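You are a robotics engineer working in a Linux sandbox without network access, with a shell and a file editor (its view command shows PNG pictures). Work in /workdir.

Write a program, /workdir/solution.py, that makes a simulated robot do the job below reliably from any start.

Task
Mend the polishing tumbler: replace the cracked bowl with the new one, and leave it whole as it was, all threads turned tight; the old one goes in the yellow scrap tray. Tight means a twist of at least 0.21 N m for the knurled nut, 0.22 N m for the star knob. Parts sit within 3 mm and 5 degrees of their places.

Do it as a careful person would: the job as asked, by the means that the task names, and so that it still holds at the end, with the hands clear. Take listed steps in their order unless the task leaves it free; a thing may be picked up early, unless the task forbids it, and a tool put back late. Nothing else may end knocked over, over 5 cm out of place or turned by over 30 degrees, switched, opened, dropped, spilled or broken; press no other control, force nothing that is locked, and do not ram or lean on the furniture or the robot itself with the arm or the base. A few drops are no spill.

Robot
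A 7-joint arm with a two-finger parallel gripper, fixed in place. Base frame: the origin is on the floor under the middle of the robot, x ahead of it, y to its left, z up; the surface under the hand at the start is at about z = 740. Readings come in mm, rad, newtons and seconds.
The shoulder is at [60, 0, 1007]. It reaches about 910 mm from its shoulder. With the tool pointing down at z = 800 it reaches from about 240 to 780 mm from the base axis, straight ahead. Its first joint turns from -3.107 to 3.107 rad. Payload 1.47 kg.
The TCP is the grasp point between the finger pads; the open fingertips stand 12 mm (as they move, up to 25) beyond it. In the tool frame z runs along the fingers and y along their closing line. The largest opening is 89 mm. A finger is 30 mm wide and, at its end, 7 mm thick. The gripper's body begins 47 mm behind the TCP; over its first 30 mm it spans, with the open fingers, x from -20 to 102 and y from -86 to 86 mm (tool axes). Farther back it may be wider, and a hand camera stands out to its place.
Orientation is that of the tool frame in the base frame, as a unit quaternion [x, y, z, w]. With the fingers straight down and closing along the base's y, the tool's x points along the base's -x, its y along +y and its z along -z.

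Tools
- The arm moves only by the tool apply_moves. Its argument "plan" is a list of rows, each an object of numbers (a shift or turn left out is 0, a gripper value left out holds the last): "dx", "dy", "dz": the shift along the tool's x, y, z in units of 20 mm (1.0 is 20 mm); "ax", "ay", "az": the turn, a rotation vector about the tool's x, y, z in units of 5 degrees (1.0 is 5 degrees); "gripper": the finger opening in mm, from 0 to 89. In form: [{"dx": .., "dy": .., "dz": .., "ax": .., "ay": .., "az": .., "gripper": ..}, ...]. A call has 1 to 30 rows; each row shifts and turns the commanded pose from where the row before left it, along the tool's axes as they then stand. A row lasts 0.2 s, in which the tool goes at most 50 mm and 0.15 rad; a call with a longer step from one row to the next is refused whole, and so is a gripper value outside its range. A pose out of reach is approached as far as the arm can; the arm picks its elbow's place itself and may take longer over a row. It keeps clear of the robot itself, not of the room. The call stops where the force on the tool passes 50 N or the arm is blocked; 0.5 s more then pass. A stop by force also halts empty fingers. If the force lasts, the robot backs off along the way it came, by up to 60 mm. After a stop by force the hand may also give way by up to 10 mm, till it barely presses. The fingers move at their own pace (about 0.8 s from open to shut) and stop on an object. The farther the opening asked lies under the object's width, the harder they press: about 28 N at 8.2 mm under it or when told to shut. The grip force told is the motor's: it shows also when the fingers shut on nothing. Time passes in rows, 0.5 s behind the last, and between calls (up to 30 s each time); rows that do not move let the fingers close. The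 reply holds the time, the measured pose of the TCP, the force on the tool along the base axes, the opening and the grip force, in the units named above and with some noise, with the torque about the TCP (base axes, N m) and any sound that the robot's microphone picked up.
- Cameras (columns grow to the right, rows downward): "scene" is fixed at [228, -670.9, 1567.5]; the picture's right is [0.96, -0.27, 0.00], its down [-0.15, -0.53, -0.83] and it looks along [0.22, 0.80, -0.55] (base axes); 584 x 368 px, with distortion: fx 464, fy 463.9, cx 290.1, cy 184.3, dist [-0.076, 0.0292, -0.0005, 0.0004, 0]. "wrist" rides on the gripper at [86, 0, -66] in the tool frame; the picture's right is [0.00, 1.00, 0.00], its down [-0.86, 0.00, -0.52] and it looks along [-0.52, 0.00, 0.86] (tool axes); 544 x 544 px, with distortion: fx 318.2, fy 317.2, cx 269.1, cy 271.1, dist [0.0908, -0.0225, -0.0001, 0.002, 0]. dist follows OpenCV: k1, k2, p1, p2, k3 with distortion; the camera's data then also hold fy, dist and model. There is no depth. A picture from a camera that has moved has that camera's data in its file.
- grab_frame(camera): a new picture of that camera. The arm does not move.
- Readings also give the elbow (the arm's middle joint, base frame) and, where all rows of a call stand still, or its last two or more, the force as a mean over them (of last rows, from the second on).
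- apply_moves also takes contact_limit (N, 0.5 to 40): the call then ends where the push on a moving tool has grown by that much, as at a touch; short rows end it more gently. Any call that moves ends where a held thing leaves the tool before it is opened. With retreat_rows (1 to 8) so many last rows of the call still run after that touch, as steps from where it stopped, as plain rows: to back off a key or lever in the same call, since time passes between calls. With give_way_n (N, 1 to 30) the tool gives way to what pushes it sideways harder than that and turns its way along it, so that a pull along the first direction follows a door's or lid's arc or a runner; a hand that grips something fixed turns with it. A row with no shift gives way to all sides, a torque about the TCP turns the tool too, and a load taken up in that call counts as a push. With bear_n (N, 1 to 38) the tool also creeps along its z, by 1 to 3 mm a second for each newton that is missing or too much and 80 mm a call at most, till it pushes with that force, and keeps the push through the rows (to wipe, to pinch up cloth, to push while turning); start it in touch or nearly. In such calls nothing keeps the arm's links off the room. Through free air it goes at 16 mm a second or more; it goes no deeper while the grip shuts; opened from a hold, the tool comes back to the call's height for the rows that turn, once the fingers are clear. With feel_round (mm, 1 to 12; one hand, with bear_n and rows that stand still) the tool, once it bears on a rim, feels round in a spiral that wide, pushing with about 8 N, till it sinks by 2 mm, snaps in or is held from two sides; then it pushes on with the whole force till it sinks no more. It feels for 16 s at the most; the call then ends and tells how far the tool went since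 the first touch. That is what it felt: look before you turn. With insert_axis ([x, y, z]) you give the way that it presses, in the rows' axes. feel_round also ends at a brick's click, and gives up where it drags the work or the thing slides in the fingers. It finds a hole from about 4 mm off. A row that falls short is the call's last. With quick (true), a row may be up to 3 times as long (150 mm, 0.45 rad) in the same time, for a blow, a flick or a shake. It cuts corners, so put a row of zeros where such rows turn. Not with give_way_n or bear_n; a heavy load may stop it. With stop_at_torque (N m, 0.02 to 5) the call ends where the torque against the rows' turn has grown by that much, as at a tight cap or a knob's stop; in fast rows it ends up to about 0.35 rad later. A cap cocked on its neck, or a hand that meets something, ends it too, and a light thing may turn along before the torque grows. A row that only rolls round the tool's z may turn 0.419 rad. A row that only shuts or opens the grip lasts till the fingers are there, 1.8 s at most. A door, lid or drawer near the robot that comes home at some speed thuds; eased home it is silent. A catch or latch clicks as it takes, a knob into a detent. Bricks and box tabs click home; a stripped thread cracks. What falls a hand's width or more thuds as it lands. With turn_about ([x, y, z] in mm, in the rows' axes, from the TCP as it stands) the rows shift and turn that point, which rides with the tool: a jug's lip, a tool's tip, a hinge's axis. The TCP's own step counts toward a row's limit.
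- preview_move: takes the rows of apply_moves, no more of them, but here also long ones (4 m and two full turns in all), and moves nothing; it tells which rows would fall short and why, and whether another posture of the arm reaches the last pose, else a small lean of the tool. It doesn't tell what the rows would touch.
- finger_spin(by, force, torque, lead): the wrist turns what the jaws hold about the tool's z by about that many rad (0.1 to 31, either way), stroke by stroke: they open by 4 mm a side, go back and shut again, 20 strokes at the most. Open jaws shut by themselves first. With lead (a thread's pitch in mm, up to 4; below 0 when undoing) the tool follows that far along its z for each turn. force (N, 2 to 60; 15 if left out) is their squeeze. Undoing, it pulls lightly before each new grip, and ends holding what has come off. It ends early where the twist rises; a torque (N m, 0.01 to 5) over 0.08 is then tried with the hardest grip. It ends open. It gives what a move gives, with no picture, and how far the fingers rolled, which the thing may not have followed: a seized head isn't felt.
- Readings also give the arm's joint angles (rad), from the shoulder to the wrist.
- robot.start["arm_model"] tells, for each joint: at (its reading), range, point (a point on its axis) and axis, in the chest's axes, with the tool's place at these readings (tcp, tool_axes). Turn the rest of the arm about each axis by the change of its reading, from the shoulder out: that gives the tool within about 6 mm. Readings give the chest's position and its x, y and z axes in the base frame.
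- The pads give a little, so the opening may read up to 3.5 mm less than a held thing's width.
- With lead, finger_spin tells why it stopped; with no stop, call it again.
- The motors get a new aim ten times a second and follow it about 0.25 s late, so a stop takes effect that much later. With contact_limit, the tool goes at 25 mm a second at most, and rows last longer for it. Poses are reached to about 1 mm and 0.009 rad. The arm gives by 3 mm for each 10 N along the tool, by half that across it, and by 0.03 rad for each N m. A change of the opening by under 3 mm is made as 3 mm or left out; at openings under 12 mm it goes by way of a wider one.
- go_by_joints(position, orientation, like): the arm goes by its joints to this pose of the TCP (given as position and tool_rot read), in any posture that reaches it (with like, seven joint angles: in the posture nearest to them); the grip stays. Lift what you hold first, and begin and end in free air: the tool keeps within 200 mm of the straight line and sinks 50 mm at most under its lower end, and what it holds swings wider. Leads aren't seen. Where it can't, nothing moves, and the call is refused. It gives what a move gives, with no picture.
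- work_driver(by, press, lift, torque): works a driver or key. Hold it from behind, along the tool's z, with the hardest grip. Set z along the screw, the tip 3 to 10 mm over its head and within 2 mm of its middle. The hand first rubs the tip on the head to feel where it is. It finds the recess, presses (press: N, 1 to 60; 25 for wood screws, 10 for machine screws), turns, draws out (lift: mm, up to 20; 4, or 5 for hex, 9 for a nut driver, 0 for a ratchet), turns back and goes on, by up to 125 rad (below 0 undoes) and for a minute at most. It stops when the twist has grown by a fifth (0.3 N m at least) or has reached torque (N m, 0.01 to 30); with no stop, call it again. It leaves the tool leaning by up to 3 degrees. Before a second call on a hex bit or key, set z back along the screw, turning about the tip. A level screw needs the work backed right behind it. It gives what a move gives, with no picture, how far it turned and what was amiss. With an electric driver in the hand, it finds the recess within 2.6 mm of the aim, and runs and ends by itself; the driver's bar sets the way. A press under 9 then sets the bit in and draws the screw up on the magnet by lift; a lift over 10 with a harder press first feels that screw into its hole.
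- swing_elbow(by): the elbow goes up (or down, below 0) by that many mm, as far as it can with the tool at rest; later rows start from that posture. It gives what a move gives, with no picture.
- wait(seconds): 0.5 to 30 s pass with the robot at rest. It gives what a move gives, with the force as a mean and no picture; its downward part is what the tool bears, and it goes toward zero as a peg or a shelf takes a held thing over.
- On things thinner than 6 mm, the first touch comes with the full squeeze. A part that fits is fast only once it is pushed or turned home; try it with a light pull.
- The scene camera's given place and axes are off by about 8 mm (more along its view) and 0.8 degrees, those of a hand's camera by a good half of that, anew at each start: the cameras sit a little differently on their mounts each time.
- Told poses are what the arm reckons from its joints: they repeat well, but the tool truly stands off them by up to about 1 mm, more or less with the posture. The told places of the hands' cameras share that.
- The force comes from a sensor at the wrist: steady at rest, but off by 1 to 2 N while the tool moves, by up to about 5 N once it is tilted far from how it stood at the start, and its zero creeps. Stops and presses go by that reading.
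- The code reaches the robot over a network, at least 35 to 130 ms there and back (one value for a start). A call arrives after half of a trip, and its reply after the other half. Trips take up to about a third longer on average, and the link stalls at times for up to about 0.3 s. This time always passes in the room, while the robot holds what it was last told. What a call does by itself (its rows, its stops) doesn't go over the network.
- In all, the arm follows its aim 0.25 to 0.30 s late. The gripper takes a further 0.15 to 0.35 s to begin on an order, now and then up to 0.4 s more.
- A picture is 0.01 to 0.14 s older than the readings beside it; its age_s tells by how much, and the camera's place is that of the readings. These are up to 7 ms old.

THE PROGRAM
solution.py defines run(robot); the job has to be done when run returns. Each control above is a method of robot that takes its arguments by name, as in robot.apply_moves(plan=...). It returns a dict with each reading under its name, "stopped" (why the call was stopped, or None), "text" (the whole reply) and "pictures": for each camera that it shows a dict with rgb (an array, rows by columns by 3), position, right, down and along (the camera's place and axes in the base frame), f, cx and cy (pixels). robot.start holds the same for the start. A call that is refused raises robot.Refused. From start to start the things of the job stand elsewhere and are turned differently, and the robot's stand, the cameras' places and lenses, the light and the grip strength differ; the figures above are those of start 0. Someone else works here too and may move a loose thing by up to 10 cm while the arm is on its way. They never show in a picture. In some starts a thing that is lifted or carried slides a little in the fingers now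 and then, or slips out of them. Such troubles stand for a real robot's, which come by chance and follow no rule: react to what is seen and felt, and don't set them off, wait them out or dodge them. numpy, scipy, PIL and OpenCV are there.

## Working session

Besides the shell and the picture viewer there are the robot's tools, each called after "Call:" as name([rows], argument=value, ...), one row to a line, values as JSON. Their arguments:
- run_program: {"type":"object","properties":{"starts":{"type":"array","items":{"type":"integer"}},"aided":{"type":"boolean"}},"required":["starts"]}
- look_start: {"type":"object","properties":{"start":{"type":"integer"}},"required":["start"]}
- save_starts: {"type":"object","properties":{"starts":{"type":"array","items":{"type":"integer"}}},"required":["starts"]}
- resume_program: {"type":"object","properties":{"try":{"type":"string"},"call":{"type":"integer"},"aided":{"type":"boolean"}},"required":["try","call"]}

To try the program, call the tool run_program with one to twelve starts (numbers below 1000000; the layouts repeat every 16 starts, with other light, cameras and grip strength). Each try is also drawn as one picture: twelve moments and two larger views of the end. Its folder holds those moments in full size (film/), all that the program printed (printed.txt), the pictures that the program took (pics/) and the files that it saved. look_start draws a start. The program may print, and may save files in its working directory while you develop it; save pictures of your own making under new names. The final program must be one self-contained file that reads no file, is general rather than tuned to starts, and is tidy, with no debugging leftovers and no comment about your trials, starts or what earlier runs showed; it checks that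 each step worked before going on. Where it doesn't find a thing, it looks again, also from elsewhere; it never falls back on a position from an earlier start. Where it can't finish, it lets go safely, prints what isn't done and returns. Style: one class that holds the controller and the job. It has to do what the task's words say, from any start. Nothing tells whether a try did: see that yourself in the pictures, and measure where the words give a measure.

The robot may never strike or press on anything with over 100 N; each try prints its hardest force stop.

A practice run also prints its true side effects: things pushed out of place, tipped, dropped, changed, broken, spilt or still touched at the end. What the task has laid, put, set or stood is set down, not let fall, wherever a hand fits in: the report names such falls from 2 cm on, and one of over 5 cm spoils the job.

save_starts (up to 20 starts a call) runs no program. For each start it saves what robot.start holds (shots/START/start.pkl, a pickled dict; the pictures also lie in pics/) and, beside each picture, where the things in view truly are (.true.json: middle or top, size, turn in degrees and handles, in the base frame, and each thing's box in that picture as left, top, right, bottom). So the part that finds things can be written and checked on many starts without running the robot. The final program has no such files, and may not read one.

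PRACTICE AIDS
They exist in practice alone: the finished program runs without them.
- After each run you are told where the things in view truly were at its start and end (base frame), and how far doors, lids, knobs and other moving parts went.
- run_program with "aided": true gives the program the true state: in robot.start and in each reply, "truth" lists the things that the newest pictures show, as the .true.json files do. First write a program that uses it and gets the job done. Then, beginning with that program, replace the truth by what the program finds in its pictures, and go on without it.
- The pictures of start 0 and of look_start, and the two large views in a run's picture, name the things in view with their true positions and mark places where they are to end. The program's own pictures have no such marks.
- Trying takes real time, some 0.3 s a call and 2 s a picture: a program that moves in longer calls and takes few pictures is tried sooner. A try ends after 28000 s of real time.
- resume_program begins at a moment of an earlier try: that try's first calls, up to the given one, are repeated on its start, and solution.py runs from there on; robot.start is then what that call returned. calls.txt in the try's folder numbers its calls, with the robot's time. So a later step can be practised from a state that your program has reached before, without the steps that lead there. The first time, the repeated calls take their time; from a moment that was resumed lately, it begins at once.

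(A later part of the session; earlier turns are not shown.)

```bash
cd /workdir; cp dev/core_v9.py solution.py; sed -n 1,330p dev/core.py
```

```text
"""Replaces the cracked bowl of a polishing tumbler.

Knob, fibre washer, lid, nut, steel washer and cushion come off the stud and are
laid aside, the cracked bowl goes in the scrap tray, the new one goes on, and the
parts go back in reverse order, with nut and knob turned tight.

Lengths are in mm and angles in rad. The hand's attitude is a roll (0: camera on
the side away from the robot) and a tilt about the fingers' closing line.
LookupError means that a part is not where it should be and has to be fetched
anew; RuntimeError means that the job cannot go on.
"""
from contextlib import suppress
from itertools import product
from types import SimpleNamespace

import cv2
import numpy as np
from scipy import ndimage
from scipy.optimize import least_squares
from scipy.spatial.transform import Rotation

UP = np.array([0.0, 0.0, 1.0])
SHOULDER = np.array([60.0, 0.0, 1007.0])
ARM_SPAN = 643.0            # shoulder to wrist, a little short of full stretch
WRIST_BACK = 247.0          # wrist behind the TCP ...
WRIST_ASIDE = 76.0          # ... and beside the tool's axis
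PALM_BACK = 46.0
PAD = 24.0                  # from the TCP to where the fingertips pinch
FINGER_HALF = 15.0
GIVE = 0.3                  # mm of giving way for each newton from the side
PLAIN_POSTURE = (0.1, 0.0, 1.2, 0.0, 1.6, 0.0)   # joints 2 to 7
ROLL_LIMIT = 2.2
PITCH = 1.0
STROKE_RISE = PITCH * ROLL_LIMIT / np.pi
TIGHT = 0.34                # N m

# Heights are those over a bench at BENCH; a touch ties the arm's readings to them.
BENCH = 740.0
TRAY_FLOOR = BENCH + 4
REST_TOP = BENCH + 13
STUD_TOP = BENCH + 206
PLATE_RADIUS = 50.0         # of the plate that the bowl stands on
BOSS = 22.0                 # radius of the lid's handle
CRUISE = STUD_TOP + 50      # TCP height at which small parts clear the tumbler
SAG = 30.0                  # lid and bowls are carried this far over the stud: they may slide in the fingers
HOVER = 80.0                # over a place on the bench; below this the hand feels its way
RIM_GRIP = 73.0             # a bowl is held by its wall, this far from its axis
TROUGH_GRIP = 48.0          # in a bowl, the fingertips fit up to this far from its axis
TROUGH_RANGE = 730.0        # from the shoulder to the farthest bowl that the hand gets into

# The parts from the top down. seat: foot's height in the tumbler; hold: TCP over the foot;
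# width: between the pads; shut: the opening asked for in a grip; short: lowered to this far over
# its seat; thread: length that is screwed; floor: height at which a small part lies on or in it;
# rim, bore: (radius, height) of visible circles; face: ring (radii, height) with the colour
# tint (log red/green, log blue/green, tolerance) and shade (log brightness), against the bench.
PARTS = dict(
    knob=dict(name='star knob', seat=191, height=20, hold=26.5, width=37.5, thread=6.2,
              rim=(17.5, 20), bore=(3.3, 20), face=(5, 13, 20), tint=(0, .03, .08), shade=(-1.7, -.45)),
    fibre=dict(name='fibre washer', seat=185, height=6, hold=25.6, width=27.5,
               rim=(14, 6), bore=(4, 6), face=(6, 12, 6), tint=(.72, -.1, .32), shade=(-1.5, 0)),
    lid=dict(name='lid', seat=149, height=36, hold=38, width=42.5, floor=11, short=-2,
             rim=(78.05, 9), bore=(3.7, 36), face=(40, 72, 11), tint=(.03, -.07, .1), shade=(-.2, .6)),
    nut=dict(name='knurled nut', seat=144, height=16, hold=26.5, width=27.2, thread=6.5,
             rim=(13.5, 16), bore=(4.2, 16), face=(6, 11, 16), tint=(.23, -.78, .34), shade=(-1.7, .5)),
    steel=dict(name='steel washer', seat=139, height=5, hold=25.6, width=28.9,
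               rim=(14.5, 5), bore=(5.2, 5), face=(7, 13, 5), tint=(0, .04, .08), shade=(-.6, .7)),
    cushion=dict(name='rubber cushion', seat=131, height=8, hold=26.5, width=35.7, shut=30, short=6,
                 rim=(18, 8), bore=(4.6, 8), face=(7, 16, 8), tint=(0, .03, .08), shade=(-1.9, -.55)),
    old=dict(name='cracked bowl', seat=85, height=70, hold=76, width=5.1, floor=5, bowl=True,
             rim=(75.5, 70), bore=(4.6, 46), face=(20, 66, 70), tint=(-.13, .1, .13), shade=(-1.4, 0)),
    new=dict(name='new bowl', seat=85, height=70, hold=76, width=5.1, floor=5, bowl=True, short=-2,
             rim=(75.5, 70), bore=(4.6, 46), face=(20, 66, 70), tint=(-.55, .5, .45), shade=(-1.5, 0)))
TRAY = dict(size=(200, 200), z=BENCH + 24, tint=(.17, -.9, .37), shade=(-1.0, .3))
REST = dict(size=(140, 44), z=BENCH + 6, tint=(.27, -.3, .2), shade=(-1.1, -.1))
REST_SLOTS = (-48, 0, 48)
LID_TILTS = (0.0, 0.09, 0.17, 0.26, 0.35)
PICK_TILTS = np.radians((0, 10, 20, 28, 35, 42))
FALLEN_TILTS = np.radians((0, 10, 20, 28, 35, 42, -10, -20, -28))
FALLEN_SHIFTS = np.linspace(-10, 10, 9)
TOPPLE_TILTS = np.radians((60, -30))
TOPPLE_ROLLS = (-1.5, -1.2, 0.0, 1.2, 1.5)      # these keep the leaning hand off the wrist's dead point
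TROUGH_TILT = 0.3
FELL_SHORT = 'the arm fell short'
LOST_HOLD = 'left the tool'

CELL = 3.0                  # of the bench's map, which is centred on the shoulder
MAP_HALF = 330
LEVELS = BENCH + np.array([14, 24, 38, 76, 87, 120, 160, 212, 265])
STAND = ((75, 24), (72, 38), (67, 76), (PLATE_RADIUS + 1, 87))      # the tumbler's base: radius up to a height


class TumblerMender:
    """Holds the arm's controller, the vision, the map of the bench and the job."""

    def __init__(self, robot):
        self.robot = robot
        self.reading = robot.start
        self.datum = 0.0
        self.idle_force = np.zeros(3)
        self.mount = np.zeros(6)
        self.bench_colour = None
        self.axis = self.tray = self.rest = self.held = None
        self.parts = {key: SimpleNamespace(**{**dict(
            key=key, thread=0, shut=0, short=-4, bowl=False, big=spec['rim'][0] > 40, on_stud=key != 'new',
            done=False, at=None, offset=None, fallen=False, stranded=False, heading=None, inside=None, turn=0.0,
            drags=0, decoys=[], tried=[]), **spec}) for key, spec in PARTS.items()}
        for part in self.parts.values():
            part.seat += BENCH
        ticks = np.arange(-MAP_HALF, MAP_HALF + 1) * CELL
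        self.cells = np.stack(np.meshgrid(ticks, ticks, indexing='ij'), -1) + SHOULDER[:2]
        self.votes = np.zeros(self.cells.shape[:2])
        self.bare = self.outside = None
        self.take_aim()

    # ------------------------------------------------------------------ geometry

    @staticmethod
    def bearing(point):
        return np.arctan2(point[..., 1] - SHOULDER[1], point[..., 0] - SHOULDER[0])

    @staticmethod
    def yaw(angle):
        return Rotation.from_rotvec(np.multiply.outer(angle, UP)).as_matrix()

    def attitude(self, point, roll, tilt):
        """The tool's axes, as columns, for one TCP position or many."""
        lean = np.diag([1.0, -1.0, -1.0]) @ Rotation.from_rotvec([0, tilt, 0]).as_matrix()
        return self.yaw(self.bearing(point) - roll) @ lean

    def stance(self):
        """Roll and tilt of the commanded pose."""
        heading = np.arctan2(self.frame[0, 1], -self.frame[1, 1])
        roll = (self.bearing(self.point) - heading + np.pi) % (2 * np.pi) - np.pi
        tilt = np.arcsin(self.frame[2, 0])
        return roll, tilt if abs(tilt) > 0.03 else 0.0

    def tcp_for(self, foot, offset, roll):
        """Where the TCP stands when a part, held with this offset, has its foot there."""
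        point = foot
        for _ in range(5):
            point = foot - self.yaw(self.bearing(point) - roll) @ offset
        return point

    def wrist(self, point, roll, tilt):
        along = self.attitude(point, roll, tilt)[..., 2]
        flange = point - WRIST_BACK * along
        inward = SHOULDER - flange
        inward -= along * np.sum(inward * along, -1, keepdims=True)
        return flange + WRIST_ASIDE * inward / np.linalg.norm(inward, axis=-1, keepdims=True)

    def spare_reach(self, point, roll, tilt):
        return ARM_SPAN - np.linalg.norm(self.wrist(point, roll, tilt) - SHOULDER, axis=-1)

    def within_reach(self, point, roll, tilt):
        """The point, drawn toward the robot as far as it has to be."""
        point = np.array(point, float)
        outward = self.yaw(self.bearing(point))[..., 0]
        for _ in range(6):
            point += outward * np.minimum(0.0, self.spare_reach(point, roll, tilt))[..., None]
        return point

    @staticmethod
    def fingertip(gap):
        """How far the fingertips stand beyond the TCP."""
        return np.sqrt(55 ** 2 - (gap / 2 - 8.9) ** 2) - 30.04

    # ----------------------------------------------------------------------- arm

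    def pose(self):
        return (np.array(self.reading['position']) - self.datum * UP,
                Rotation.from_quat(self.reading['tool_rot']).as_matrix())

    def take_aim(self):
        self.point, self.frame = self.pose()

    def rows(self, point, frame=None):
        """The rows that take the commanded pose straight to the given one."""
        frame = self.frame if frame is None else frame
        shift, turn = point - self.point, Rotation.from_matrix(self.frame.T @ frame).as_rotvec()
        count = int(max(np.linalg.norm(shift) / 42, np.linalg.norm(turn) / 0.14)) + 1
        rows = []
        for share in np.arange(count) / count:
            axes = self.frame @ Rotation.from_rotvec(share * turn).as_matrix()
            step = np.append(axes.T @ shift / 20, np.degrees(turn) / 5) / count
            rows.append(dict(zip(('dx', 'dy', 'dz', 'ax', 'ay', 'az'), step.tolist())))
        self.point, self.frame = point, frame
        return rows

    def rows_to(self, point, roll, tilt, step=40.0):
        start, (roll0, tilt0) = self.point, self.stance()
        point = np.array(point, float)
        swing = abs(self.bearing(point) - roll - self.bearing(start) + roll0) + abs(tilt - tilt0)
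        count = int(max(np.linalg.norm(point - start) / step, swing / 0.12)) + 1
        rows = []
        for share in np.arange(1, count + 1) / count:
            way = (roll0 + share * (roll - roll0), tilt0 + share * (tilt - tilt0))
            via = self.within_reach(start + share * (point - start), *way)
            rows += self.rows(via, self.attitude(via, *way))
        return rows

    def rows_up(self, rise):
        return self.rows(self.point + rise * UP)

    def rows_roll(self, angle, pace=0.4):
        count = max(int(np.ceil(abs(angle) / pace - 1e-6)), 1)
        self.frame = self.frame @ self.yaw(angle)
        return [dict(az=float(np.degrees(angle / count) / 5)) for _ in range(count)]

    def send(self, rows, **limits):
        """Runs the rows; tells why they were stopped, or None."""
        for first in range(0, len(rows), 30):
            self.reading = self.robot.apply_moves(plan=rows[first:first + 30], **limits)
            if self.reading['stopped']:
                break
        stopped = self.reading['stopped']
        if not stopped and np.linalg.norm(self.pose()[0] - self.point) > 12:
            stopped = FELL_SHORT
        if stopped:
            self.take_aim()
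        return stopped

    def move(self, rows):
        """A move that nothing should stop."""
        stopped = self.send(rows)
        self.check_hold()
        if stopped:
            kind = LookupError if stopped == FELL_SHORT or LOST_HOLD in stopped else RuntimeError
            raise kind('a move was stopped: ' + stopped)

    def feel(self, z, force=3.0):
        """Goes straight up or down to a height, gently; tells whether it touched something."""
        line, frame = self.point[:2], self.frame
        stopped = self.send(self.rows_up(z - self.point[2]), contact_limit=force)
        self.check_hold()
        if stopped:
            self.point, self.frame = np.append(line, self.point[2]), frame
        return bool(stopped)

    def grip(self, opening):
        self.send([dict(gripper=float(opening))])

    def anchor(self, point, roll, tilt, like=None):
        """Goes to a pose by the joints, which also ties the commanded pose down exactly."""
        point = np.array(point, float)
        frame = self.attitude(point, roll, tilt)
        self.reading = self.robot.go_by_joints(
            position=list(point + self.datum * UP), like=like or self.reading['joint angles'],
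            orientation=list(Rotation.from_matrix(frame).as_quat()))
        self.point, self.frame = point, frame
        if self.reading['stopped']:
            self.take_aim()
        self.check_hold()
        if self.reading['stopped']:
            raise RuntimeError('a move was stopped: ' + self.reading['stopped'])

    def lookout(self, bearing):
        return np.append(SHOULDER[:2] + 490 * self.yaw(bearing)[:2, 0], BENCH + 490)

    def unwind(self):
        """Where shoulder or wrist has wound up, lifts the hand clear and takes the plain posture again."""
        joints, bearing, (roll, tilt) = self.reading['joint angles'], float(self.bearing(self.point)), self.stance()
        if max(abs(joints[2]), abs(joints[4])) < 1.4:
            return
        high = self.lookout(bearing) - 30 * UP
        self.send(self.rows_to([*self.point[:2], BENCH + 360], roll, tilt) + self.rows_to(high, 0.0, tilt))
        if self.point[2] > CRUISE + 110:
            with suppress(self.robot.Refused):
                self.anchor(high, 0.0, tilt, like=[bearing, *PLAIN_POSTURE])

    def settle(self, point, roll, tilt):
        """Goes exactly to a pose in free air, and zeroes the force there."""
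        self.move(self.rows_to(point, roll, tilt))
        with suppress(self.robot.Refused):
            self.anchor(self.point, roll, tilt)
        self.idle_force = np.array(self.reading['ft_force'])

    def force(self):
        return np.array(self.reading['ft_force']) - self.idle_force

    def give_way(self):
        """The level shift that eases the force from the side."""
        return np.clip(GIVE * self.force(), -2, 2) * [1, 1, 0]

    def cruise(self):
        """The TCP height at which the hand, with what it holds, clears the tumbler."""
        return STUD_TOP + SAG + self.held.hold if self.held and self.held.big else CRUISE

    def travel(self, point, roll, tilt=0.0):
        """Up, across above everything on the bench, and down to the point."""
        level = max(self.cruise(), point[2])
        rows = []
        if self.point[2] < level - 1:
            rows += self.rows_to([*self.point[:2], level], *self.stance()) + [{}]
        if not self.held and not self.stance()[1] and abs(roll - self.stance()[0]) > 1:
            rows += self.rows_roll(roll - self.stance()[0])
        rows += self.rows_to([*point[:2], level], roll, tilt)
        if point[2] < level:
            rows += [{}] + self.rows_to(point, roll, tilt)
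        self.move(rows)

    def holds(self, part):
        """Whether the fingers' gap is the part's; a fallen one may be held by its faces, a nut or knob anyhow."""
        gap = self.reading['finger_gap']
        if part.fallen and part.thread:
            return part.height - 3.0 < gap < part.width + 5.5
        return any(-3.0 < gap - size < 2.5 for size in ((part.width, part.height) if part.fallen else (part.width,)))

    def check_hold(self):
        part = self.held
        if part and (LOST_HOLD in (self.reading['stopped'] or '') or not self.holds(part)):
            self.held, part.at = None, self.pose()[0] * [1, 1, 0] + BENCH * UP
            raise LookupError(f'the {part.name} slipped from the fingers')

    # -------------------------------------------------------------------- camera

    def look(self):
        picture = self.robot.grab_frame(camera='wrist')['pictures']['wrist']
        left, _, right = np.linalg.svd(np.array([picture[k] for k in ('right', 'down', 'along')]).T)
        rgb = np.asarray(picture['rgb'], np.float32)
        return SimpleNamespace(
            place=np.array(picture['position'], float), axes=left @ right, rgb=rgb,
            log=np.log(cv2.GaussianBlur(rgb, (0, 0), 0.7) + 12),
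            lens=np.array([[picture['f'], 0, picture['cx']],
                           [0, picture.get('fy', picture['f']), picture['cy']], [0, 0, 1]]),
            dist=np.array(picture.get('dist', np.zeros(5)), float))

    def camera(self, view, mount=None):
        """The camera's place and axes, corrected for how it sits on its mount."""
        mount = self.mount if mount is None else mount
        return (view.place + view.axes @ mount[:3],
```

```bash
cd /workdir; sed -n 330,700p dev/core.py
```

```text
        return (view.place + view.axes @ mount[:3],
                view.axes @ Rotation.from_rotvec(mount[3:]).as_matrix())

    def project(self, view, points):
        place, axes = self.camera(view)
        local = (points - place) @ axes
        x, y = (np.clip(local[..., k] / np.maximum(local[..., 2], 1e-3), -1.3, 1.3) for k in (0, 1))
        k1, k2, p1, p2, k3 = view.dist
        rr = x * x + y * y
        gain = 1 + rr * (k1 + rr * (k2 + rr * k3))
        flat = np.stack([x * gain + 2 * p1 * x * y + p2 * (rr + 2 * x * x),
                         y * gain + 2 * p2 * x * y + p1 * (rr + 2 * y * y)], -1)
        return (flat * view.lens.diagonal()[:2] + view.lens[:2, 2]).astype(np.float32)

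    def sample(self, view, image, points):
        """The image's values at a 2-D array of points in space; NaN outside the picture."""
        return cv2.remap(image, self.project(view, points), None, cv2.INTER_LINEAR,
                         borderMode=cv2.BORDER_CONSTANT, borderValue=(np.nan,) * 3)

    def plane(self, view, grid, z):
        """Log colours of the picture on a level grid."""
        return self.sample(view, view.log, np.dstack([grid, np.full(grid.shape[:2], z)]))

    def meet(self, view, rays, z, mount=None):
        place, axes = self.camera(view, mount)
        rays = rays @ axes.T
        return place[:2] + rays[:, :2] * ((z - place[2]) / rays[:, 2:])

    def pixel_size(self, view, point):
        place, axes = self.camera(view)
        return max((point - place) @ axes[:, 2], 50.0) / view.lens[0, 0]

    # -------------------------------------------------------------------- vision

    def tones(self, colours):
        """Shade and the two tints of log colours, against the bench."""
        red, green, blue = np.moveaxis(colours - self.bench_colour, -1, 0)
        return (red + green + blue) / 3, red - green, blue - green

    def matches(self, colours, tint, shade):
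        level, red, blue = self.tones(colours)
        return (np.hypot(red - tint[0], blue - tint[1]) < tint[2]) & (shade[0] < level) & (level < shade[1])

    def matches_part(self, colours, part):
        """A part takes on some of the colour of a bowl that it lies in."""
        cast = 0.17 * np.array(part.inside.tint) if part.inside else 0.0
        return self.matches(colours, np.add(part.tint, cast), part.shade)

    @staticmethod
    def ring_mean(image, inner, outer, weight=None):
        reach = int(outer + 2)
        u, v = np.mgrid[-reach:reach + 1, -reach:reach + 1]
        kernel = np.clip(np.minimum(np.hypot(u, v) - inner, outer - np.hypot(u, v)) + 1, 0, 1)
        kernel = kernel / kernel.sum() * (weight(2 * np.arctan2(v, u)) if weight else 1)
        return cv2.filter2D(image.astype(np.float32), -1, kernel.astype(np.float32),
                            borderType=cv2.BORDER_CONSTANT)

    def ring_score(self, colours, radius):
        """For each cell, how well edges follow a circle of that many cells round it (to 1)."""
        du, dv = (np.nan_to_num(d) for d in np.gradient(colours, axis=(0, 1)))
        uu, uv, vv = (du * du).sum(2), (du * dv).sum(2), (dv * dv).sum(2)
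        norm = uu + vv + 0.02 ** 2
        return (self.ring_mean((uu - vv) / norm, radius, radius, np.cos)
                + self.ring_mean(2 * uv / norm, radius, radius, np.sin))

    @staticmethod
    def grid(centre, half, step):
        ticks = np.arange(-int(half / step), int(half / step) + 1) * step
        return np.stack(np.meshgrid(ticks, ticks, indexing='ij'), -1) + centre[:2]

    def outline(self, view, centre, radius, slack, count=48):
        """Viewing rays through the strongest edge near a level circle, all the way round."""
        step = self.pixel_size(view, centre) / 3
        radii = radius + np.arange(-int(slack / step) - 7, int(slack / step) + 8) * step
        spokes = self.yaw(np.linspace(0, 2 * np.pi, count, endpoint=False))[..., 0]
        colours = self.sample(view, view.rgb, centre + radii[None, :, None] * spokes[:, None])
        edge = np.linalg.norm(ndimage.gaussian_filter1d(colours, 2.0, axis=1, order=1), axis=2)
        seen = np.isfinite(edge).all(1)
        peak = np.nan_to_num(edge[:, 6:-6]).argmax(1) + 6
        before, top, after = (edge[np.arange(count), peak + k] for k in (-1, 0, 1))
        good = seen & (top > before) & (top > after) & (top > 0.5)
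        if not good.any():
            return np.zeros((0, 3))
        found = radii[peak] + step / 2 * (before - after) / np.minimum(before - 2 * top + after, -1e-9)
        pixels = self.project(view, (centre + found[:, None] * spokes)[good])
        flat = cv2.undistortPoints(pixels[:, None].astype(float), view.lens, view.dist)[:, 0]
        return np.column_stack([flat, np.ones(len(flat))])

    def refine(self, view, foot, circles):
        """Fits concentric level circles, each (radius, height), to the edges near them."""
        slack = 2.0 * self.pixel_size(view, foot)
        edges = [(radius, self.meet(view, self.outline(view, foot + rise * UP, radius, slack), foot[2] + rise))
                 for radius, rise in circles]
        if sum(len(points) for _, points in edges) < 10:
            return foot

        def misfit(centre):
            return np.concatenate([np.linalg.norm(points - centre, axis=1) - radius for radius, points in edges])
        return np.append(least_squares(misfit, foot[:2], loss='cauchy', f_scale=slack / 4).x, foot[2])

    def circle(self, view, centre, radius, reach):
        """The best level circle of that radius near a place, and its score."""
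        step = max(0.6 * self.pixel_size(view, centre), radius / 80)
        grid = self.grid(centre, radius + reach + 3 * step, step)
        score = self.ring_score(self.plane(view, grid, centre[2]), radius / step)
        score[np.linalg.norm(grid - centre[:2], axis=2) > reach] = -1
        best = np.unravel_index(score.argmax(), score.shape)
        return self.refine(view, np.append(grid[best], centre[2]), [(radius, 0)]), score[best]

    def possible(self, view, part, places, centre, reach):
        """Which places are within reach of a centre, in sight, by the bare bench and not another part's."""
        free = np.linalg.norm(places - centre[:2], axis=-1) <= reach
        if self.bare is not None and centre[2] <= REST_TOP:
            hidden = self.hidden_by(view, self.axis, *((76, BENCH + 158) if self.mounted() else (64, BENCH + 55)))
            free &= self.read((self.distances(self.bare) < 40) & ~hidden & ~self.outside, places) > 0.5
        for decoy in part.decoys:
            free &= np.linalg.norm(places - decoy[:2], axis=-1) > 15
        for other in self.parts.values():
            loose = other is not part and not other.on_stud and not other.stranded and other.at is not None
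            if loose and centre[2] <= REST_TOP:
                within = other.big and centre[2] >= other.at[2] + other.floor
                free &= np.linalg.norm(places - other.at[:2], axis=-1) > (BOSS if within else other.rim[0])
        return free

    def spot(self, view, part, foot, reach):
        """Looks for a level part within reach of a place: its foot and a score, or None."""
        step = max(0.7 * self.pixel_size(view, foot), part.rim[0] / 60, reach / 400)
        grid = self.grid(foot, part.rim[0] + reach + 4 * step, step)
        colours = self.plane(view, grid, foot[2] + part.face[2])
        span = part.face[0] / step, part.face[1] / step
        seen = self.ring_mean(np.isfinite(colours[..., 0]), *span)
        face = self.ring_mean(self.matches_part(colours, part), *span) / np.maximum(seen, 0.5)
        circles = [part.bore] if part.key == 'knob' else [part.rim] if part.big else [part.rim, part.bore]
        if part.bowl:
            circles.append((part.rim[0] - part.width, part.height))
        rings = np.mean([self.ring_score(self.plane(view, grid, foot[2] + rise), radius / step)
                         for radius, rise in circles], 0)
        score = np.where(self.possible(view, part, grid, foot, reach) & (face > 0.5), rings * face, 0)
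        best = np.unravel_index(score.argmax(), score.shape)
        if score[best] < (0.2 if part.big else 0.42):
            return None
        return SimpleNamespace(foot=self.refine(view, np.append(grid[best], foot[2]), circles), score=score[best])

    def patch(self, view, part, foot, reach):
        """Looks for a patch of a part's colour and size; a long one is the part on its side, with a heading."""
        grid = self.grid(foot, reach + 2 * part.rim[0], max(0.7 * self.pixel_size(view, foot), reach / 400))
        colours = self.plane(view, grid, foot[2] + part.height)
        mask = ndimage.binary_closing(self.matches_part(colours, part), iterations=2)
        labels, count = ndimage.label(ndimage.binary_opening(mask, iterations=2))
        finds = []
        for label in range(1, count + 1):
            blob = labels == label
            middle, (spread, ways) = grid[blob].mean(0), np.linalg.eigh(np.cov(grid[blob].T))
            short, long = np.sqrt(14 * spread)
            error = abs(long / (2 * part.rim[0]) - 1)
            if error > 0.25 or short < 0.7 * part.height or not self.possible(view, part, middle[None], foot, reach):
                continue
            around = ndimage.binary_dilation(blob, iterations=4) & ~ndimage.binary_dilation(blob)
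            if np.linalg.norm(np.median(colours[blob], 0) - np.median(colours[around], 0)) > 0.17:
                heading = np.arctan2(ways[1, 0], ways[0, 0]) if short < 0.78 * long else None
                finds.append(SimpleNamespace(foot=np.append(middle, foot[2]), score=0.85 - error, heading=heading))
        return max(finds, key=lambda find: find.score, default=None)

    def spot_best(self, views, part, foot, reach, any_lie=False):
        """The foot of a part, from the view that shows it best, or None."""
        finders = (self.spot, self.patch) if any_lie and not part.big else (self.spot,)
        finds = list(filter(None, (finder(view, part, foot, reach) for finder, view in product(finders, views))))
        return max(finds, key=lambda find: find.score).foot if finds else None

    def boxes(self, view, kind, grid):
        """Rectangles of a colour on a grid, each with how far its size is from the right one."""
        step = grid[1, 0, 0] - grid[0, 0, 0]
        mask = self.matches(self.plane(view, grid, kind['z']), kind['tint'], kind['shade'])
        passes = int(round(6 / step))
        labels, count = ndimage.label(ndimage.binary_opening(
            ndimage.binary_closing(mask, iterations=passes), iterations=passes))
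        for label in range(1, count + 1):
            corners = cv2.boxPoints(cv2.minAreaRect(grid[labels == label].astype(np.float32))).astype(float)
            short, long = sorted((corners[1] - corners[0], corners[2] - corners[1]), key=np.linalg.norm)
            error = np.abs(np.linalg.norm([long, short], axis=1) + step - kind['size']).sum()
            if error < 25:
                yield SimpleNamespace(centre=corners.mean(0), along=long / np.linalg.norm(long),
                                      size=kind['size'], error=error)

    def find_box(self, views, kind):
        """The tray or the rest, as the view from most nearly above shows it, or None."""
        finds = [(box.error + 0.1 * np.linalg.norm(box.centre - view.place[:2]), box, view)
                 for view in views for box in self.boxes(view, kind, self.cells)]
        if not finds:
            return None
        _, box, view = min(finds, key=lambda find: find[0])
        return next(self.boxes(view, kind, self.grid(box.centre, 160, 1.0)), box)

    # ----------------------------------------------------------------------- map

    def from_disc(self, centre, radius):
        """For each cell, the distance from a disc (below 0 inside it)."""
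        return np.hypot(*np.moveaxis(self.cells - centre[:2], 2, 0)) - radius

    def from_box(self, box):
        local = (self.cells - box.centre) @ np.array([box.along, [-box.along[1], box.along[0]]]).T
        beyond = np.abs(local) - np.array(box.size) / 2
        return np.linalg.norm(np.maximum(beyond, 0), axis=2) + np.minimum(beyond.max(2), 0)

    def hidden_by(self, view, centre, radius, top):
        """The bench cells that an upright cylinder hides from a view."""
        place = self.camera(view)[0]
        sight = (place[:2] - self.cells) * (top - BENCH) / (place[2] - BENCH)
        share = np.clip(np.sum((centre[:2] - self.cells) * sight, 2) / (np.sum(sight * sight, 2) + 1e-9), 0, 1)
        return np.linalg.norm(self.cells + share[..., None] * sight - centre[:2], axis=2) < radius

    def map_bench(self, views):
        """Marks where the bench is bare (or bears a known thing), and the air in front of it."""
        standing = [(self.axis, 78, STUD_TOP - 45), (self.axis, BOSS, STUD_TOP + 5)] + [
            (part.at, part.rim[0], part.at[2] + part.height)
            for part in self.parts.values() if not part.on_stud and not part.fallen]
        known = np.min([self.from_disc(centre, radius) for centre, radius, _ in standing]
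                       + [self.from_box(box) for box in (self.tray, self.rest) if box], 0) < 10
        beside = (self.distances(known) < 20) & ~known
        votes = np.zeros(known.shape)
        for view in views:
            colours = self.plane(view, self.cells, BENCH)
            pixels = self.project(view, np.dstack([self.cells, np.full(known.shape, BENCH)])) / len(view.rgb)
            past_fingers = pixels[..., 1] < np.where(np.abs(pixels[..., 0] - 0.5) < 0.16, 0.85, 0.57)
            seen = ndimage.binary_erosion(np.isfinite(colours[..., 0]), iterations=6) & past_fingers & ~known
            for centre, radius, top in standing:
                seen &= ~self.hidden_by(view, centre, radius + 8, top)
            level, red, blue = self.tones(ndimage.gaussian_filter(colours, (0.7, 0.7, 0)))
            even = (np.hypot(*np.gradient(level)) < 0.03) & (-0.5 < level) & (level < 0.3)
            plain = seen & (np.hypot(red, blue) < 0.06) & (even | beside & (-0.6 < level) & (level < 0))
            labels = ndimage.label(ndimage.binary_opening(plain))[0]
            touching = np.bincount(labels[beside], minlength=labels.max() + 1) > 15
            votes += np.where(touching[labels] & (labels > 0), 1, -1) * seen
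        self.votes = np.where(self.votes == 0, votes, self.votes)
        bare = ndimage.binary_closing((self.votes > 0) | known, iterations=2)
        self.bare = bare if self.bare is None else self.bare | bare
        sector = np.round(np.degrees(self.bearing(self.cells)) * 2).astype(int) + 360
        distance = np.linalg.norm(self.cells - SHOULDER[:2], axis=2)
        nearest = np.full(721, np.inf)
        np.minimum.at(nearest, sector[self.bare], distance[self.bare])
        self.outside = ~self.bare & (distance < ndimage.maximum_filter1d(nearest, 3)[sector])

    def distances(self, mask):
        return CELL * cv2.distanceTransform((~mask).astype(np.uint8), cv2.DIST_L2, cv2.DIST_MASK_PRECISE)

    def clearances(self, but, floor):
        """For each level, the distance from all that rises to it and over a floor, but for one part.

        Strange things count as slopes, and all behind the tray's wall as wall. Where a part is to be
        laid, the places kept for lid and bowls count as taken, and the tumbler as whole.
        """
        laying, tray = self.held or but.on_stud, self.from_box(self.tray)
        stand = [*STAND, (10, 212)]
        if self.parts['lid'].on_stud:
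            stand.append((BOSS, 185))
        if laying or self.mounted():
            stand.append((80, 160))
        things = [(self.from_disc(self.axis, radius), BENCH + height) for radius, height in stand]
        in_tray = floor == TRAY_FLOOR if laying else self.read(tray, but.at[None])[0] < 0
        things.append((-tray - 5.5 if in_tray else tray - 1.5, TRAY['z']))
        if self.rest:
            things.append((self.from_box(self.rest), REST_TOP))
        for part in self.parts.values():
            entered = part is but.inside and not laying
            kept = part.big and laying and not (part.done and but.fallen)
            if part is not but and not entered and part.at is not None and (kept or not part.on_stud):
                shape = [(part.rim[0], 2 * part.rim[0] if part.fallen else part.height)]
                if part.key == 'lid':
                    shape = [(part.rim[0], part.floor), (BOSS, part.height)]
                things += [(self.from_disc(part.at, radius), part.at[2] + height) for radius, height in shape]
        strange = ~self.bare & ~self.outside
        edge = self.distances(strange) - self.distances(~strange)
        return [np.float32(np.min([edge + max(level - BENCH - 30, 0) / 1.8]
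                                  + [apart for apart, top in things if top > max(below, floor)], 0))
                for below, level in zip([BENCH, *LEVELS], LEVELS)]

    def read(self, field, points):
        """A map's values at some points."""
        index = np.float32((points[..., 1::-1] - SHOULDER[1::-1]) / CELL + MAP_HALF)
        return cv2.remap(np.asarray(field, np.float32), index.reshape(len(index), -1, 2), None, cv2.INTER_LINEAR,
                         borderMode=cv2.BORDER_REPLICATE).reshape(index.shape[:-1])

    def hand_room(self, fields, point, roll, tilt, opening):
        """How far the fingers, and how far hand, camera and forearm keep from things, for each TCP position."""
        half, axes = opening / 2, self.attitude(point, roll, tilt)
        fingers = [(x, half + y, z) for x in (-15, 0, 15) for y, z in ((0, 24), (7, 24), (12, 4))]
        body = [(-18, half + 28, -12), (18, half + 28, -12), (-25, half + 45, -47), (25, half + 45, -47),
                (0, half + 52, -47), (60, 30, -47), (105, 25, -47), (-40, 45, -80), (-58, 20, -75), (-58, 20, -130)]
        fingers, body = (point[:, None] + np.vstack([shape, np.multiply(shape, [1, -1, 1])]) @ axes.transpose(0, 2, 1)
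                         for shape in (fingers, body))
        wrist, flange = self.wrist(point, roll, tilt), point - WRIST_BACK * axes[..., 2]
        arm = np.stack([(point + flange) / 2, flange, wrist]
                       + [wrist + share * (SHOULDER + 150 * UP - wrist) for share in (0.1, 0.2)], 1)

        def room(points):
            beside = np.array([self.read(field, points) for field in fields])
            above = np.float32(points[..., 2] - LEVELS[:, None, None])
            apart = np.hypot(np.maximum(beside, 0), np.maximum(above, 0))
            return np.where(apart > 0, apart, np.maximum(beside, above)).min((0, 2))
        girth = 50 + 60 * abs(tilt)     # the wrist's housing dips as the hand leans
        from_base = np.linalg.norm(flange[:, :2] - SHOULDER[:2], axis=1) - 230
        return np.array([room(fingers), np.min([room(body), room(arm) - girth, from_base], 0)])

    def choose(self, part, feet, grasps, rolls=np.linspace(-2.1, 2.1, 29), merit=0.0, sweep=(), brush=0.0, drag=None):
        """The place, among some, and the hand's stance that leave the most room for a part there.

        The fingers alone may go into things, by as much as brush. For a drag they are shut and make that step.
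        """
        feet, best, rise = np.atleast_2d(feet), None, 170 if part.key == 'lid' else 20
        fields, opening = self.clearances(part, feet[0, 2]), self.opening(part) if drag is None else 0.0
        for (offset, tilt), roll in product(grasps, rolls):
            point = self.tcp_for(feet, offset, roll)
            stances = [(point, lean) for lean in (tilt, *sweep)]
            if drag is not None:
                stances += [(point + share * drag, tilt) for share in (0.5, 1.0)]
            if tilt and part is self.held and not part.big:
                stances.append((feet + part.hold * UP, 0.0))
            reach = np.min([self.spare_reach(at + up * UP, roll, lean) for at, lean in stances for up in (0, rise)], 0)
            fingers, body = np.min([self.hand_room(fields, at, roll, lean, opening) for at, lean in stances], 0)
            room = np.minimum(fingers, body)
            score = (merit + np.minimum(room, 20) + 2 * np.minimum(room, 9) + 0.3 * np.minimum(reach, 10)
                     - 45 * abs(tilt) - abs(roll))
            score[(reach < 0) | (np.minimum(fingers + brush, body) < 1)] = -np.inf
            k = score.argmax()
            if np.isfinite(score[k]) and (best is None or score[k] > best.score):
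                best = SimpleNamespace(score=score[k], foot=feet[k].copy(), point=point[k], room=room[k],
                                       roll=roll, tilt=tilt, offset=offset, drag=drag)
        return best

    def choose_berth(self, part, grasps, sweep=()):
        """Where to lay a part aside: a washer on the rest if it can be, else far from the bench's edge."""
        if self.rest and part.height < 10 and not part.fallen:
            feet = np.array([[*(self.rest.centre + slot * self.rest.along), REST_TOP] for slot in REST_SLOTS])
            feet = feet[self.read(self.clearances(part, REST_TOP)[0], feet) > part.rim[0] + 6]
            berth = len(feet) and self.choose(part, feet, grasps)
            if berth:
                return berth
        inland = self.distances(self.outside)
        room = np.minimum(self.clearances(part, BENCH)[0] - part.rim[0], inland - min(part.rim[0] + 15, 45))
        away = np.linalg.norm(self.cells - self.axis, axis=2)
        merit = 1.5 * np.minimum(room, 22) + 0.2 * np.minimum(inland, 90 if part.big else 170) - 0.06 * away
        distance = np.linalg.norm(self.cells - SHOULDER[:2], axis=2)
        merit -= 60 * (distance > TROUGH_RANGE) * part.bowl
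        usable = (room > 3) & (distance < 790)
        sparse = np.s_[::2, ::2] if part.big else np.s_[::4, ::4]
        places, merit = self.cells[sparse][usable[sparse]], merit[sparse][usable[sparse]]
        feet = np.column_stack([places, np.full(len(places), BENCH)])
        rolls = TOPPLE_ROLLS if len(sweep) else np.linspace(-2.1, 2.1, 15)
        berth = len(feet) and self.choose(part, feet, grasps, rolls, merit, sweep)
        if not berth:
            raise RuntimeError(f'there is no room for the {part.name}')
        return berth

    # -------------------------------------------------------------------- survey

    def overview(self, bearings):
        views = []
        if not self.held:
            self.grip(89)
        for angle in np.radians(bearings):
            self.travel(self.lookout(angle), 0.0, 0.45)
            views.append(self.look())
        return views

    def look_round(self, place):
        return self.overview(np.degrees(self.bearing(place)) + np.array([22, 0, -22]))

    def look_down(self, place):
        """The view from straight above a place, with the hand empty."""
        point = np.append(place[:2] - 63 * self.yaw(self.bearing(place))[:2, 0], CRUISE + 20)
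        self.travel(self.within_reach(point, 0.0, 0.3), 0.0, 0.3)
```

```bash
cd /workdir; sed -n 700,1060p dev/core.py
```

```text
        self.travel(self.within_reach(point, 0.0, 0.3), 0.0, 0.3)
        self.grip(89)
        return self.look()

    def survey(self):
        """Finds tumbler, tray, rest and new bowl, calibrates the camera and maps the bench."""
        lid, new = self.parts['lid'], self.parts['new']
        self.send(self.rows_up(np.clip(BENCH + 400 - self.point[2], 0, 150)), contact_limit=15)
        self.anchor(self.lookout(np.radians(64)), 0.0, 0.45, like=[1.0, *PLAIN_POSTURE])
        views = []
        for bearings in ((64, 38, 12), (-15, -45), (50, 85)):
            views += self.overview(bearings)
            upper = np.concatenate([view.log[:len(view.log) // 2:4, ::4].reshape(-1, 3) for view in views])
            grey = upper[np.ptp(upper, axis=1) < 0.2]
            self.bench_colour = np.median(grey[grey.mean(1) > np.percentile(grey.mean(1), 50)], axis=0)
            self.tray = self.find_box(views, TRAY)
            if not self.tray:
                continue
            border = np.abs(self.from_box(self.tray) - 35) < 10
            near = np.concatenate([self.plane(view, self.cells, BENCH)[border] for view in views])
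            shade = near.mean(1)
            self.bench_colour = np.median(near[np.abs(shade - np.nanpercentile(shade, 75)) < 0.3], axis=0)
            tumbler = self.spot_best(views, lid, np.append(self.tray.centre, lid.seat), 500)
            new.at = self.spot_best(views, new, np.append(self.tray.centre, BENCH), 700)
            if tumbler is not None and new.at is not None:
                break
        else:
            raise RuntimeError('the tumbler, the new bowl and the tray were not all found')
        self.axis = tumbler[:2]
        self.calibrate()
        self.tray, self.rest = self.find_box(views, TRAY) or self.tray, self.find_box(views, REST)
        closer = self.spot_best(views, new, new.at, 40)
        new.at = new.at if closer is None else closer
        self.map_bench(views)

    def calibrate(self):
        """Fits the camera's mount and the stud's axis to the lid's rim, seen from all round."""
        lid, knob = self.parts['lid'], self.parts['knob']
        radius, height = lid.rim[0], lid.seat + lid.rim[1]
        views, rims = [], []
        for inward, rise, roll in ((70, 60, 0), (0, 9, -2.2), (0, 9, -0.75), (0, 9, 0.75), (40, -5, 1.5), (0, 9, 2.2)):
            place = self.axis - inward * self.yaw(self.bearing(self.axis))[:2, 0]
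            self.travel(np.append(place, CRUISE + rise), roll)
            view = self.look()
            centre, score = max((self.circle(view, np.append(self.axis, height + error), radius, 35)
                                 for error in range(-16, 17, 4)), key=lambda found: found[1])
            if score > 0.45:
                views.append(view)
                rims.append(self.outline(view, centre, radius, 2.5, 90))
        if len(views) < 5:
            raise LookupError('the tumbler is not where it was')

        def misfit(x):
            mount = np.append(x[:3], x[3:6] / 100)
            return np.concatenate([x[:6] * np.repeat([0.01, 0.05], 3)] + [
                np.linalg.norm(self.meet(view, rays, height, mount) - x[6:], axis=1) - radius
                for view, rays in zip(views, rims)])
        fit = least_squares(misfit, np.append(np.zeros(6), self.axis), loss='soft_l1', f_scale=0.5)
        fit = least_squares(misfit, fit.x, loss='cauchy', f_scale=0.2)
        if np.median(np.abs(fit.fun)) > 0.4:
            raise LookupError('the views of the tumbler disagree')
        self.mount, self.axis = np.append(fit.x[:3], fit.x[3:6] / 100), fit.x[6:]
        error = self.touch_top(knob, np.append(self.axis, knob.seat))
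        self.datum += error
        self.point = self.point - error * UP

    def touch_top(self, part, foot):
        """Feels how far the top of a small part, beside its collar, stands over its proper height."""
        top = foot[2] + part.height + self.fingertip(21)
        clear = top + max(20, 2 * part.rim[0] + 6 - part.height)
        self.move(self.rows_to([*foot[:2], clear], self.stance()[0], 0.0) + [dict(gripper=21.0)])
        touched = self.feel(top - 12)
        error = self.point[2] - top + 0.3
        self.send(self.rows_up(clear + 5 - self.point[2]))
        if not touched:
            raise LookupError(f'the {part.name} was not felt')
        return error

    # ------------------------------------------------------------------ handling

    @staticmethod
    def opening(part):
        return part.width + (27 if part.bowl else 18 if part.key == 'lid' else 7 if part.inside else 12)

    @staticmethod
    def grasps(part, tilts, shifts=(0.0,)):
        """The ways to hold a part: its foot from the TCP, along the hand's level axes, and the tilt.

        A leaning finger keeps its lower corner off the floor, and takes a low part near that corner.
        """
        ways = []
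        for tilt, aside, shift in product(tilts, (RIM_GRIP, -RIM_GRIP) if part.bowl else (0.0,), shifts):
            sine, cosine = np.sin(abs(tilt)), np.cos(tilt)
            dip = 0.0 if part.on_stud and not part.big else FINGER_HALF * sine
            back = 12 * sine if part.bowl else max(dip - part.height / 4, 0) * cosine / max(sine, 0.01)
            from_corner = FINGER_HALF * cosine - back + shift
            if not shift or from_corner > 3 and from_corner * sine < part.height / 2 * cosine:
                ahead = np.copysign(1, tilt) * (PAD * sine - back + shift)
                ways.append((np.array([ahead, aside, PAD * (1 - cosine) - dip - part.hold]), tilt))
        return ways

    def present_grasp(self):
        return [(self.held.offset, self.stance()[1])]

    def mounted(self):
        """The parts on the stud, from the top down."""
        return [part for part in self.parts.values() if part.on_stud]

    @staticmethod
    def stud_roll(part, offset, tilt):
        """The roll for a part without a thread over the stud; a bowl's is such that the hand is on the near side."""
        return np.sign(offset[1]) * (np.pi / 2 if tilt < 0.2 else 0.9) if part.bowl else 0.0

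    def hand_to_bench(self):
        """The measured TCP and the hand's level axes."""
        point, frame = self.pose()
        return point, self.yaw(np.arctan2(frame[0, 1], -frame[1, 1]))

    def follow_stud(self, view):
        """Keeps the axis up to date from the stud's tip."""
        tip, score = self.circle(view, np.append(self.axis, STUD_TOP), 2.0, 2.5)
        if score > 0.5 and not self.parts['knob'].on_stud:
            self.axis = tip[:2]

    def find_tumbler(self, view):
        """Checks by the rim of lid, bowl or plate that the tumbler stands where it did."""
        top = next((part for part in self.mounted() if part.big), None)
        if top:
            foot = self.spot_best([view], top, np.append(self.axis, top.seat), 120)
        else:
            foot, score = self.circle(view, np.append(self.axis, self.parts['new'].seat), PLATE_RADIUS, 120)
            foot = foot if score > 0.45 else None
        if foot is None:
            return False
        if np.linalg.norm(foot[:2] - self.axis) < 3:
            return True
        self.axis = foot[:2]
        return False

    def seated(self, view, part):
        """Whether the view shows a part in its place on the stud."""
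        found = self.spot(view, part, np.append(self.axis, part.seat), 5)
        return bool(found) and (part.big or found.score > 0.5)

    def bowl_was_moved(self, view):
        """Keeps the place of the waiting new bowl up to date, and tells whether it has changed."""
        new = self.parts['new']
        found = None if new.on_stud or new is self.held else self.spot(view, new, new.at, 130)
        moved = found is not None and np.linalg.norm(found.foot - new.at) > 10
        if moved:
            new.at = found.foot
        return moved

    def over_stud(self, roll, z=CRUISE):
        """Brings the hand over the stud, and gives the view from there."""
        for attempt in range(4):
            self.travel(np.append(self.axis, z if attempt != 1 else z + 80), roll)
            view = self.look()
            if self.find_tumbler(view) and attempt != 1:
                self.follow_stud(view)
                return view
        raise RuntimeError('the tumbler was lost from sight')

    def carry(self, point, roll, tilt):
        """Takes the held part to a point; a small one goes no higher than it takes to clear things."""
        if self.held.big or abs(tilt) > 0.4:
            self.travel(point, roll, tilt)
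            return
        start, goal = np.array([*self.point[:2], *self.stance()]), np.array([*point[:2], roll, tilt])
        way = np.linspace(start, goal, int(max(np.hypot(*(goal - start)[:2]) / 22, abs(goal - start)[2] / 0.22)) + 2)
        fields, levels = self.clearances(self.held, BENCH), np.arange(CRUISE, BENCH + HOVER + 25, -5)
        lowest = []
        for x, y, *stance in way:
            column = self.within_reach([(x, y, z) for z in levels], *stance)
            room = self.hand_room(fields, column, *stance, self.held.width).min(0)
            lowest.append(levels[max(np.cumprod(room > 18).sum() - 1, 0)])
        lowest = ndimage.maximum_filter1d(lowest, 3)
        lowest = np.minimum(np.maximum.accumulate(lowest), np.maximum.accumulate(lowest[::-1])[::-1])
        rows = []
        for (x, y, *stance), z in zip(way, lowest):
            rows += self.rows_to([x, y, z], *stance)
        self.move(rows + self.rows_to(point, roll, tilt))

    def close_on(self, part, offset):
        self.grip(part.shut)
        if part.shut and part.fallen and not self.holds(part):
            self.grip(0)
        if not self.holds(part):
            self.grip(self.opening(part))
            raise LookupError(f'the {part.name} was missed')
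        self.held, part.offset = part, offset

    def let_go(self, part):
        self.held = None
        self.send([dict(gripper=part.width + 1), dict(gripper=float(self.opening(part)))])

    def slide(self, z, slack, spare=0.0):
        """Slides the held part along the stud to within slack of a height, easing it past the threads.

        A stop that stays after three tries may lie farther off by spare.
        """
        way, line = np.sign(z - self.point[2]), self.point
        for attempt in range(9):
            if not self.feel(z, 5.0) or way * (z - self.point[2]) < slack + spare * (attempt > 2):
                return True
            ease = self.give_way()
            if np.linalg.norm(ease) > 0.25:
                line = place = self.point + 0.7 * ease / np.linalg.norm(ease)
            else:
                place = line + (0.8 + 0.1 * attempt) * self.yaw(2.4 * attempt)[:, 0]
            self.move(self.rows_up(-2 * way) + self.rows(np.append(place[:2], self.point[2])))
        return False

    def unscrew(self, part):
        """Turns the held nut or knob, stroke by stroke, till a light pull finds it free."""
        self.held = None
        rows = self.rows_roll(-0.4, 0.1) + self.rows_roll(0.4 - 2 * ROLL_LIMIT)
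        for _ in range(16):
            self.move(rows + self.rows_up(4.2) + [{}])
            if not self.holds(part):
                raise LookupError(f'the {part.name} was missed')
            back = self.point + self.give_way() + (STROKE_RISE - 4.2) * UP
            if self.force()[2] > -2.0:
                self.held = part
                if not self.feel(self.point[2] + 7, 5.0):
                    return
                self.held = None
            rows = (self.rows(back) + [dict(gripper=self.opening(part))] + self.rows_roll(2 * ROLL_LIMIT)
                    + [dict(gripper=0.0)] + self.rows_roll(-2 * ROLL_LIMIT))
        raise RuntimeError(f'the {part.name} does not come off')

    def take_off(self, part):
        """Takes the topmost part off the stud; the hand leans where the stud would meet its palm."""
        self.grip(self.opening(part))
        depth = STUD_TOP - part.seat - part.hold + PAD
        tilt = 0.0 if part.bowl or depth < PALM_BACK + PAD else np.arccos((PALM_BACK + PAD) / depth)
        offset = self.grasps(part, [tilt])[0][0]
        if part.key in ('lid', 'new'):
            berth = self.choose_berth(part, self.grasps(part, PICK_TILTS if part.bowl else LID_TILTS))
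            offset, tilt = berth.offset, berth.tilt
        roll = ROLL_LIMIT if part.thread else self.stud_roll(part, offset, tilt)
        self.over_stud(roll)
        point = self.tcp_for(np.append(self.axis, part.seat), offset, roll)
        self.settle([*point[:2], CRUISE - 8], roll, tilt)
        if self.feel(point[2], 4.0) and self.point[2] > point[2] + 1.5:
            raise LookupError(f'the hand was stopped on its way to the {part.name}')
        self.close_on(part, offset)
        self.move(self.rows(self.point + self.give_way()))
        if part.thread:
            self.unscrew(part)
        if not self.slide(STUD_TOP - offset[2] + 8, 4):
            raise RuntimeError(f'the {part.name} is stuck on the stud')
        part.on_stud = False

    def out_of_reach(self, part, why):
        """Marks a part as one to fetch when the stud has been stripped; gives the error to raise."""
        part.stranded, part.tried, part.decoys = bool(self.mounted()), [], []
        return LookupError(f'the {part.name} {why}')

    def look_for(self, part, last):
        """Roughly where a lost part lies: on the tumbler, near its last place, on the lid, in a bowl, anywhere."""
        holders = [] if part.big else [other for other in self.parts.values() if other.big]
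        places = [(np.append(self.axis, other.seat), other) for other in holders if other.on_stud][:1]
        places += [(last, None)] + [(other.at, other) for other in holders if not other.on_stud]
        if part.inside:
            places.sort(key=lambda place: place[1] is not part.inside)
        for centre, holder in places:
            part.inside = holder if holder and holder.bowl else None
            view = self.look_down(centre)
            ledges = [(holder.floor, 65)] if holder else [(0, 150)]
            if holder and not holder.bowl:
                ledges.insert(0, (holder.height, BOSS - 5))
            for rise, reach in ledges:
                foot = self.spot_best([view], part, centre + rise * UP, reach, any_lie=True)
                if foot is not None:
                    return foot
        part.inside = None
        return self.spot_best(self.look_round(self.axis), part, last, 600, any_lie=True)

    def search(self, part):
        """Finds a lost part, on the stud or elsewhere, and how it lies."""
        last = np.append(self.axis if part.on_stud else part.at[:2], BENCH)
        self.grip(self.opening(part))
        view = self.look_down(self.axis)
        self.find_tumbler(view)
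        part.on_stud = self.seated(view, part)
        if part.on_stud:
            return
        part.at, part.fallen = last, not part.big
        foot = self.look_for(part, last)
        if foot is None:
            raise self.out_of_reach(part, 'cannot be found')
        if part.inside and part.inside.on_stud:
            raise self.out_of_reach(part, 'lies in the bowl')
        foot[2] = max([foot[2]] + [z for box, z in ((self.tray, TRAY_FLOOR), (self.rest, REST_TOP))
                                   if box and self.read(self.from_box(box), foot[None]) < 0])
        view = self.look_down(foot)
        found = self.spot(view, part, foot, 25)
        patch = None if part.big else self.patch(view, part, foot, 25)
        if patch and (part.thread or not found):
            found = patch
        if not found:
            part.decoys.append(foot)
            raise LookupError(f'what looked like the {part.name} is something else')
        part.at, part.heading = found.foot, getattr(found, 'heading', None)
        self.check_neighbours(view, part)
        self.map_bench([view])

    def check_neighbours(self, view, part):
        """Keeps up to date where the tray, lid and bowls stand that a lost part lies by or in."""
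        if self.read(self.from_box(self.tray), part.at[None]) < 30:
            self.tray = self.find_box([view], TRAY) or self.tray
        for other in self.parts.values():
            if other.big and other is not part and not other.on_stud and np.linalg.norm(other.at - part.at) < 130:
                found = self.spot(view, other, other.at, 40)
                other.at = found.foot if found else other.at

    def trough_roll(self, part):
        """The roll at which the hand points from the axis of a bowl to the part that lies in it."""
        spoke = part.at - part.inside.at
        return (self.bearing(part.at) - np.arctan2(spoke[1], spoke[0]) + np.pi) % (2 * np.pi) - np.pi

    def choose_drag(self, part):
        """How to set the shut fingers on a cornered part and draw it toward more room, or None."""
        top = part.height if part.heading is None else 2 * part.rim[0]
        corners = [(np.array([PAD * np.sin(tilt) - FINGER_HALF * np.cos(tilt) * np.sign(tilt), 0,
                              -PAD * np.cos(tilt) - FINGER_HALF * abs(np.sin(tilt)) - top]), tilt)
                   for tilt in FALLEN_TILTS]
        steps = np.multiply.outer((22, 35, 48, 64), self.yaw(np.arange(24) * np.pi / 12)[..., 0])
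        field = np.minimum(self.clearances(part, part.at[2])[0], self.distances(self.outside) - 10)
        free = self.read(field, part.at + np.linspace(0 * steps, steps, 8))
        passable = free.min(0) > np.minimum(free[0], part.rim[0]) - 2
        gains = passable * (np.minimum(free[-1], 45) - free[0]) - 0.05 * np.linalg.norm(steps, axis=2)
        for k in np.argsort(-gains.max(1)):
            press = gains[k].max() > 2 and self.choose(part, part.at, corners, drag=steps[k, gains[k].argmax()])
            if press:
                return press
        return None

    def drag(self, part, press):
        """Draws a part along by its top; one that stands on edge falls flat."""
        part.drags, part.tried = part.drags + 1, []
        self.grip(0)
        self.descend(part, press)
        self.settle(press.point + (HOVER - 2) * UP, press.roll, press.tilt)
        self.approach(part, press, press.point + 6 * UP, 3)
        self.feel(press.point[2] - 5)
        self.send(self.rows_up(-1.5) + self.rows_to(self.point + press.drag, press.roll, press.tilt), contact_limit=14)
        self.feel(self.point[2] + 50, 14)

    def choose_grasp(self, part):
        """A grasp on a loose part, unlike those that failed; one on its side is taken by its rim if it can be."""
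        if part.inside:
            offset, tilt = self.grasps(part, [TROUGH_TILT])[0]
            spoke = np.linalg.norm((part.at - part.inside.at)[:2])
            offset[0] = max(offset[0], spoke + PAD * np.sin(tilt) - TROUGH_GRIP)
            roll = self.trough_roll(part)
            grasp = abs(roll) < ROLL_LIMIT and self.choose(part, part.at, [(offset, tilt)], [roll], brush=13)
            if grasp:
                return grasp
            part.inside.turn = roll
```

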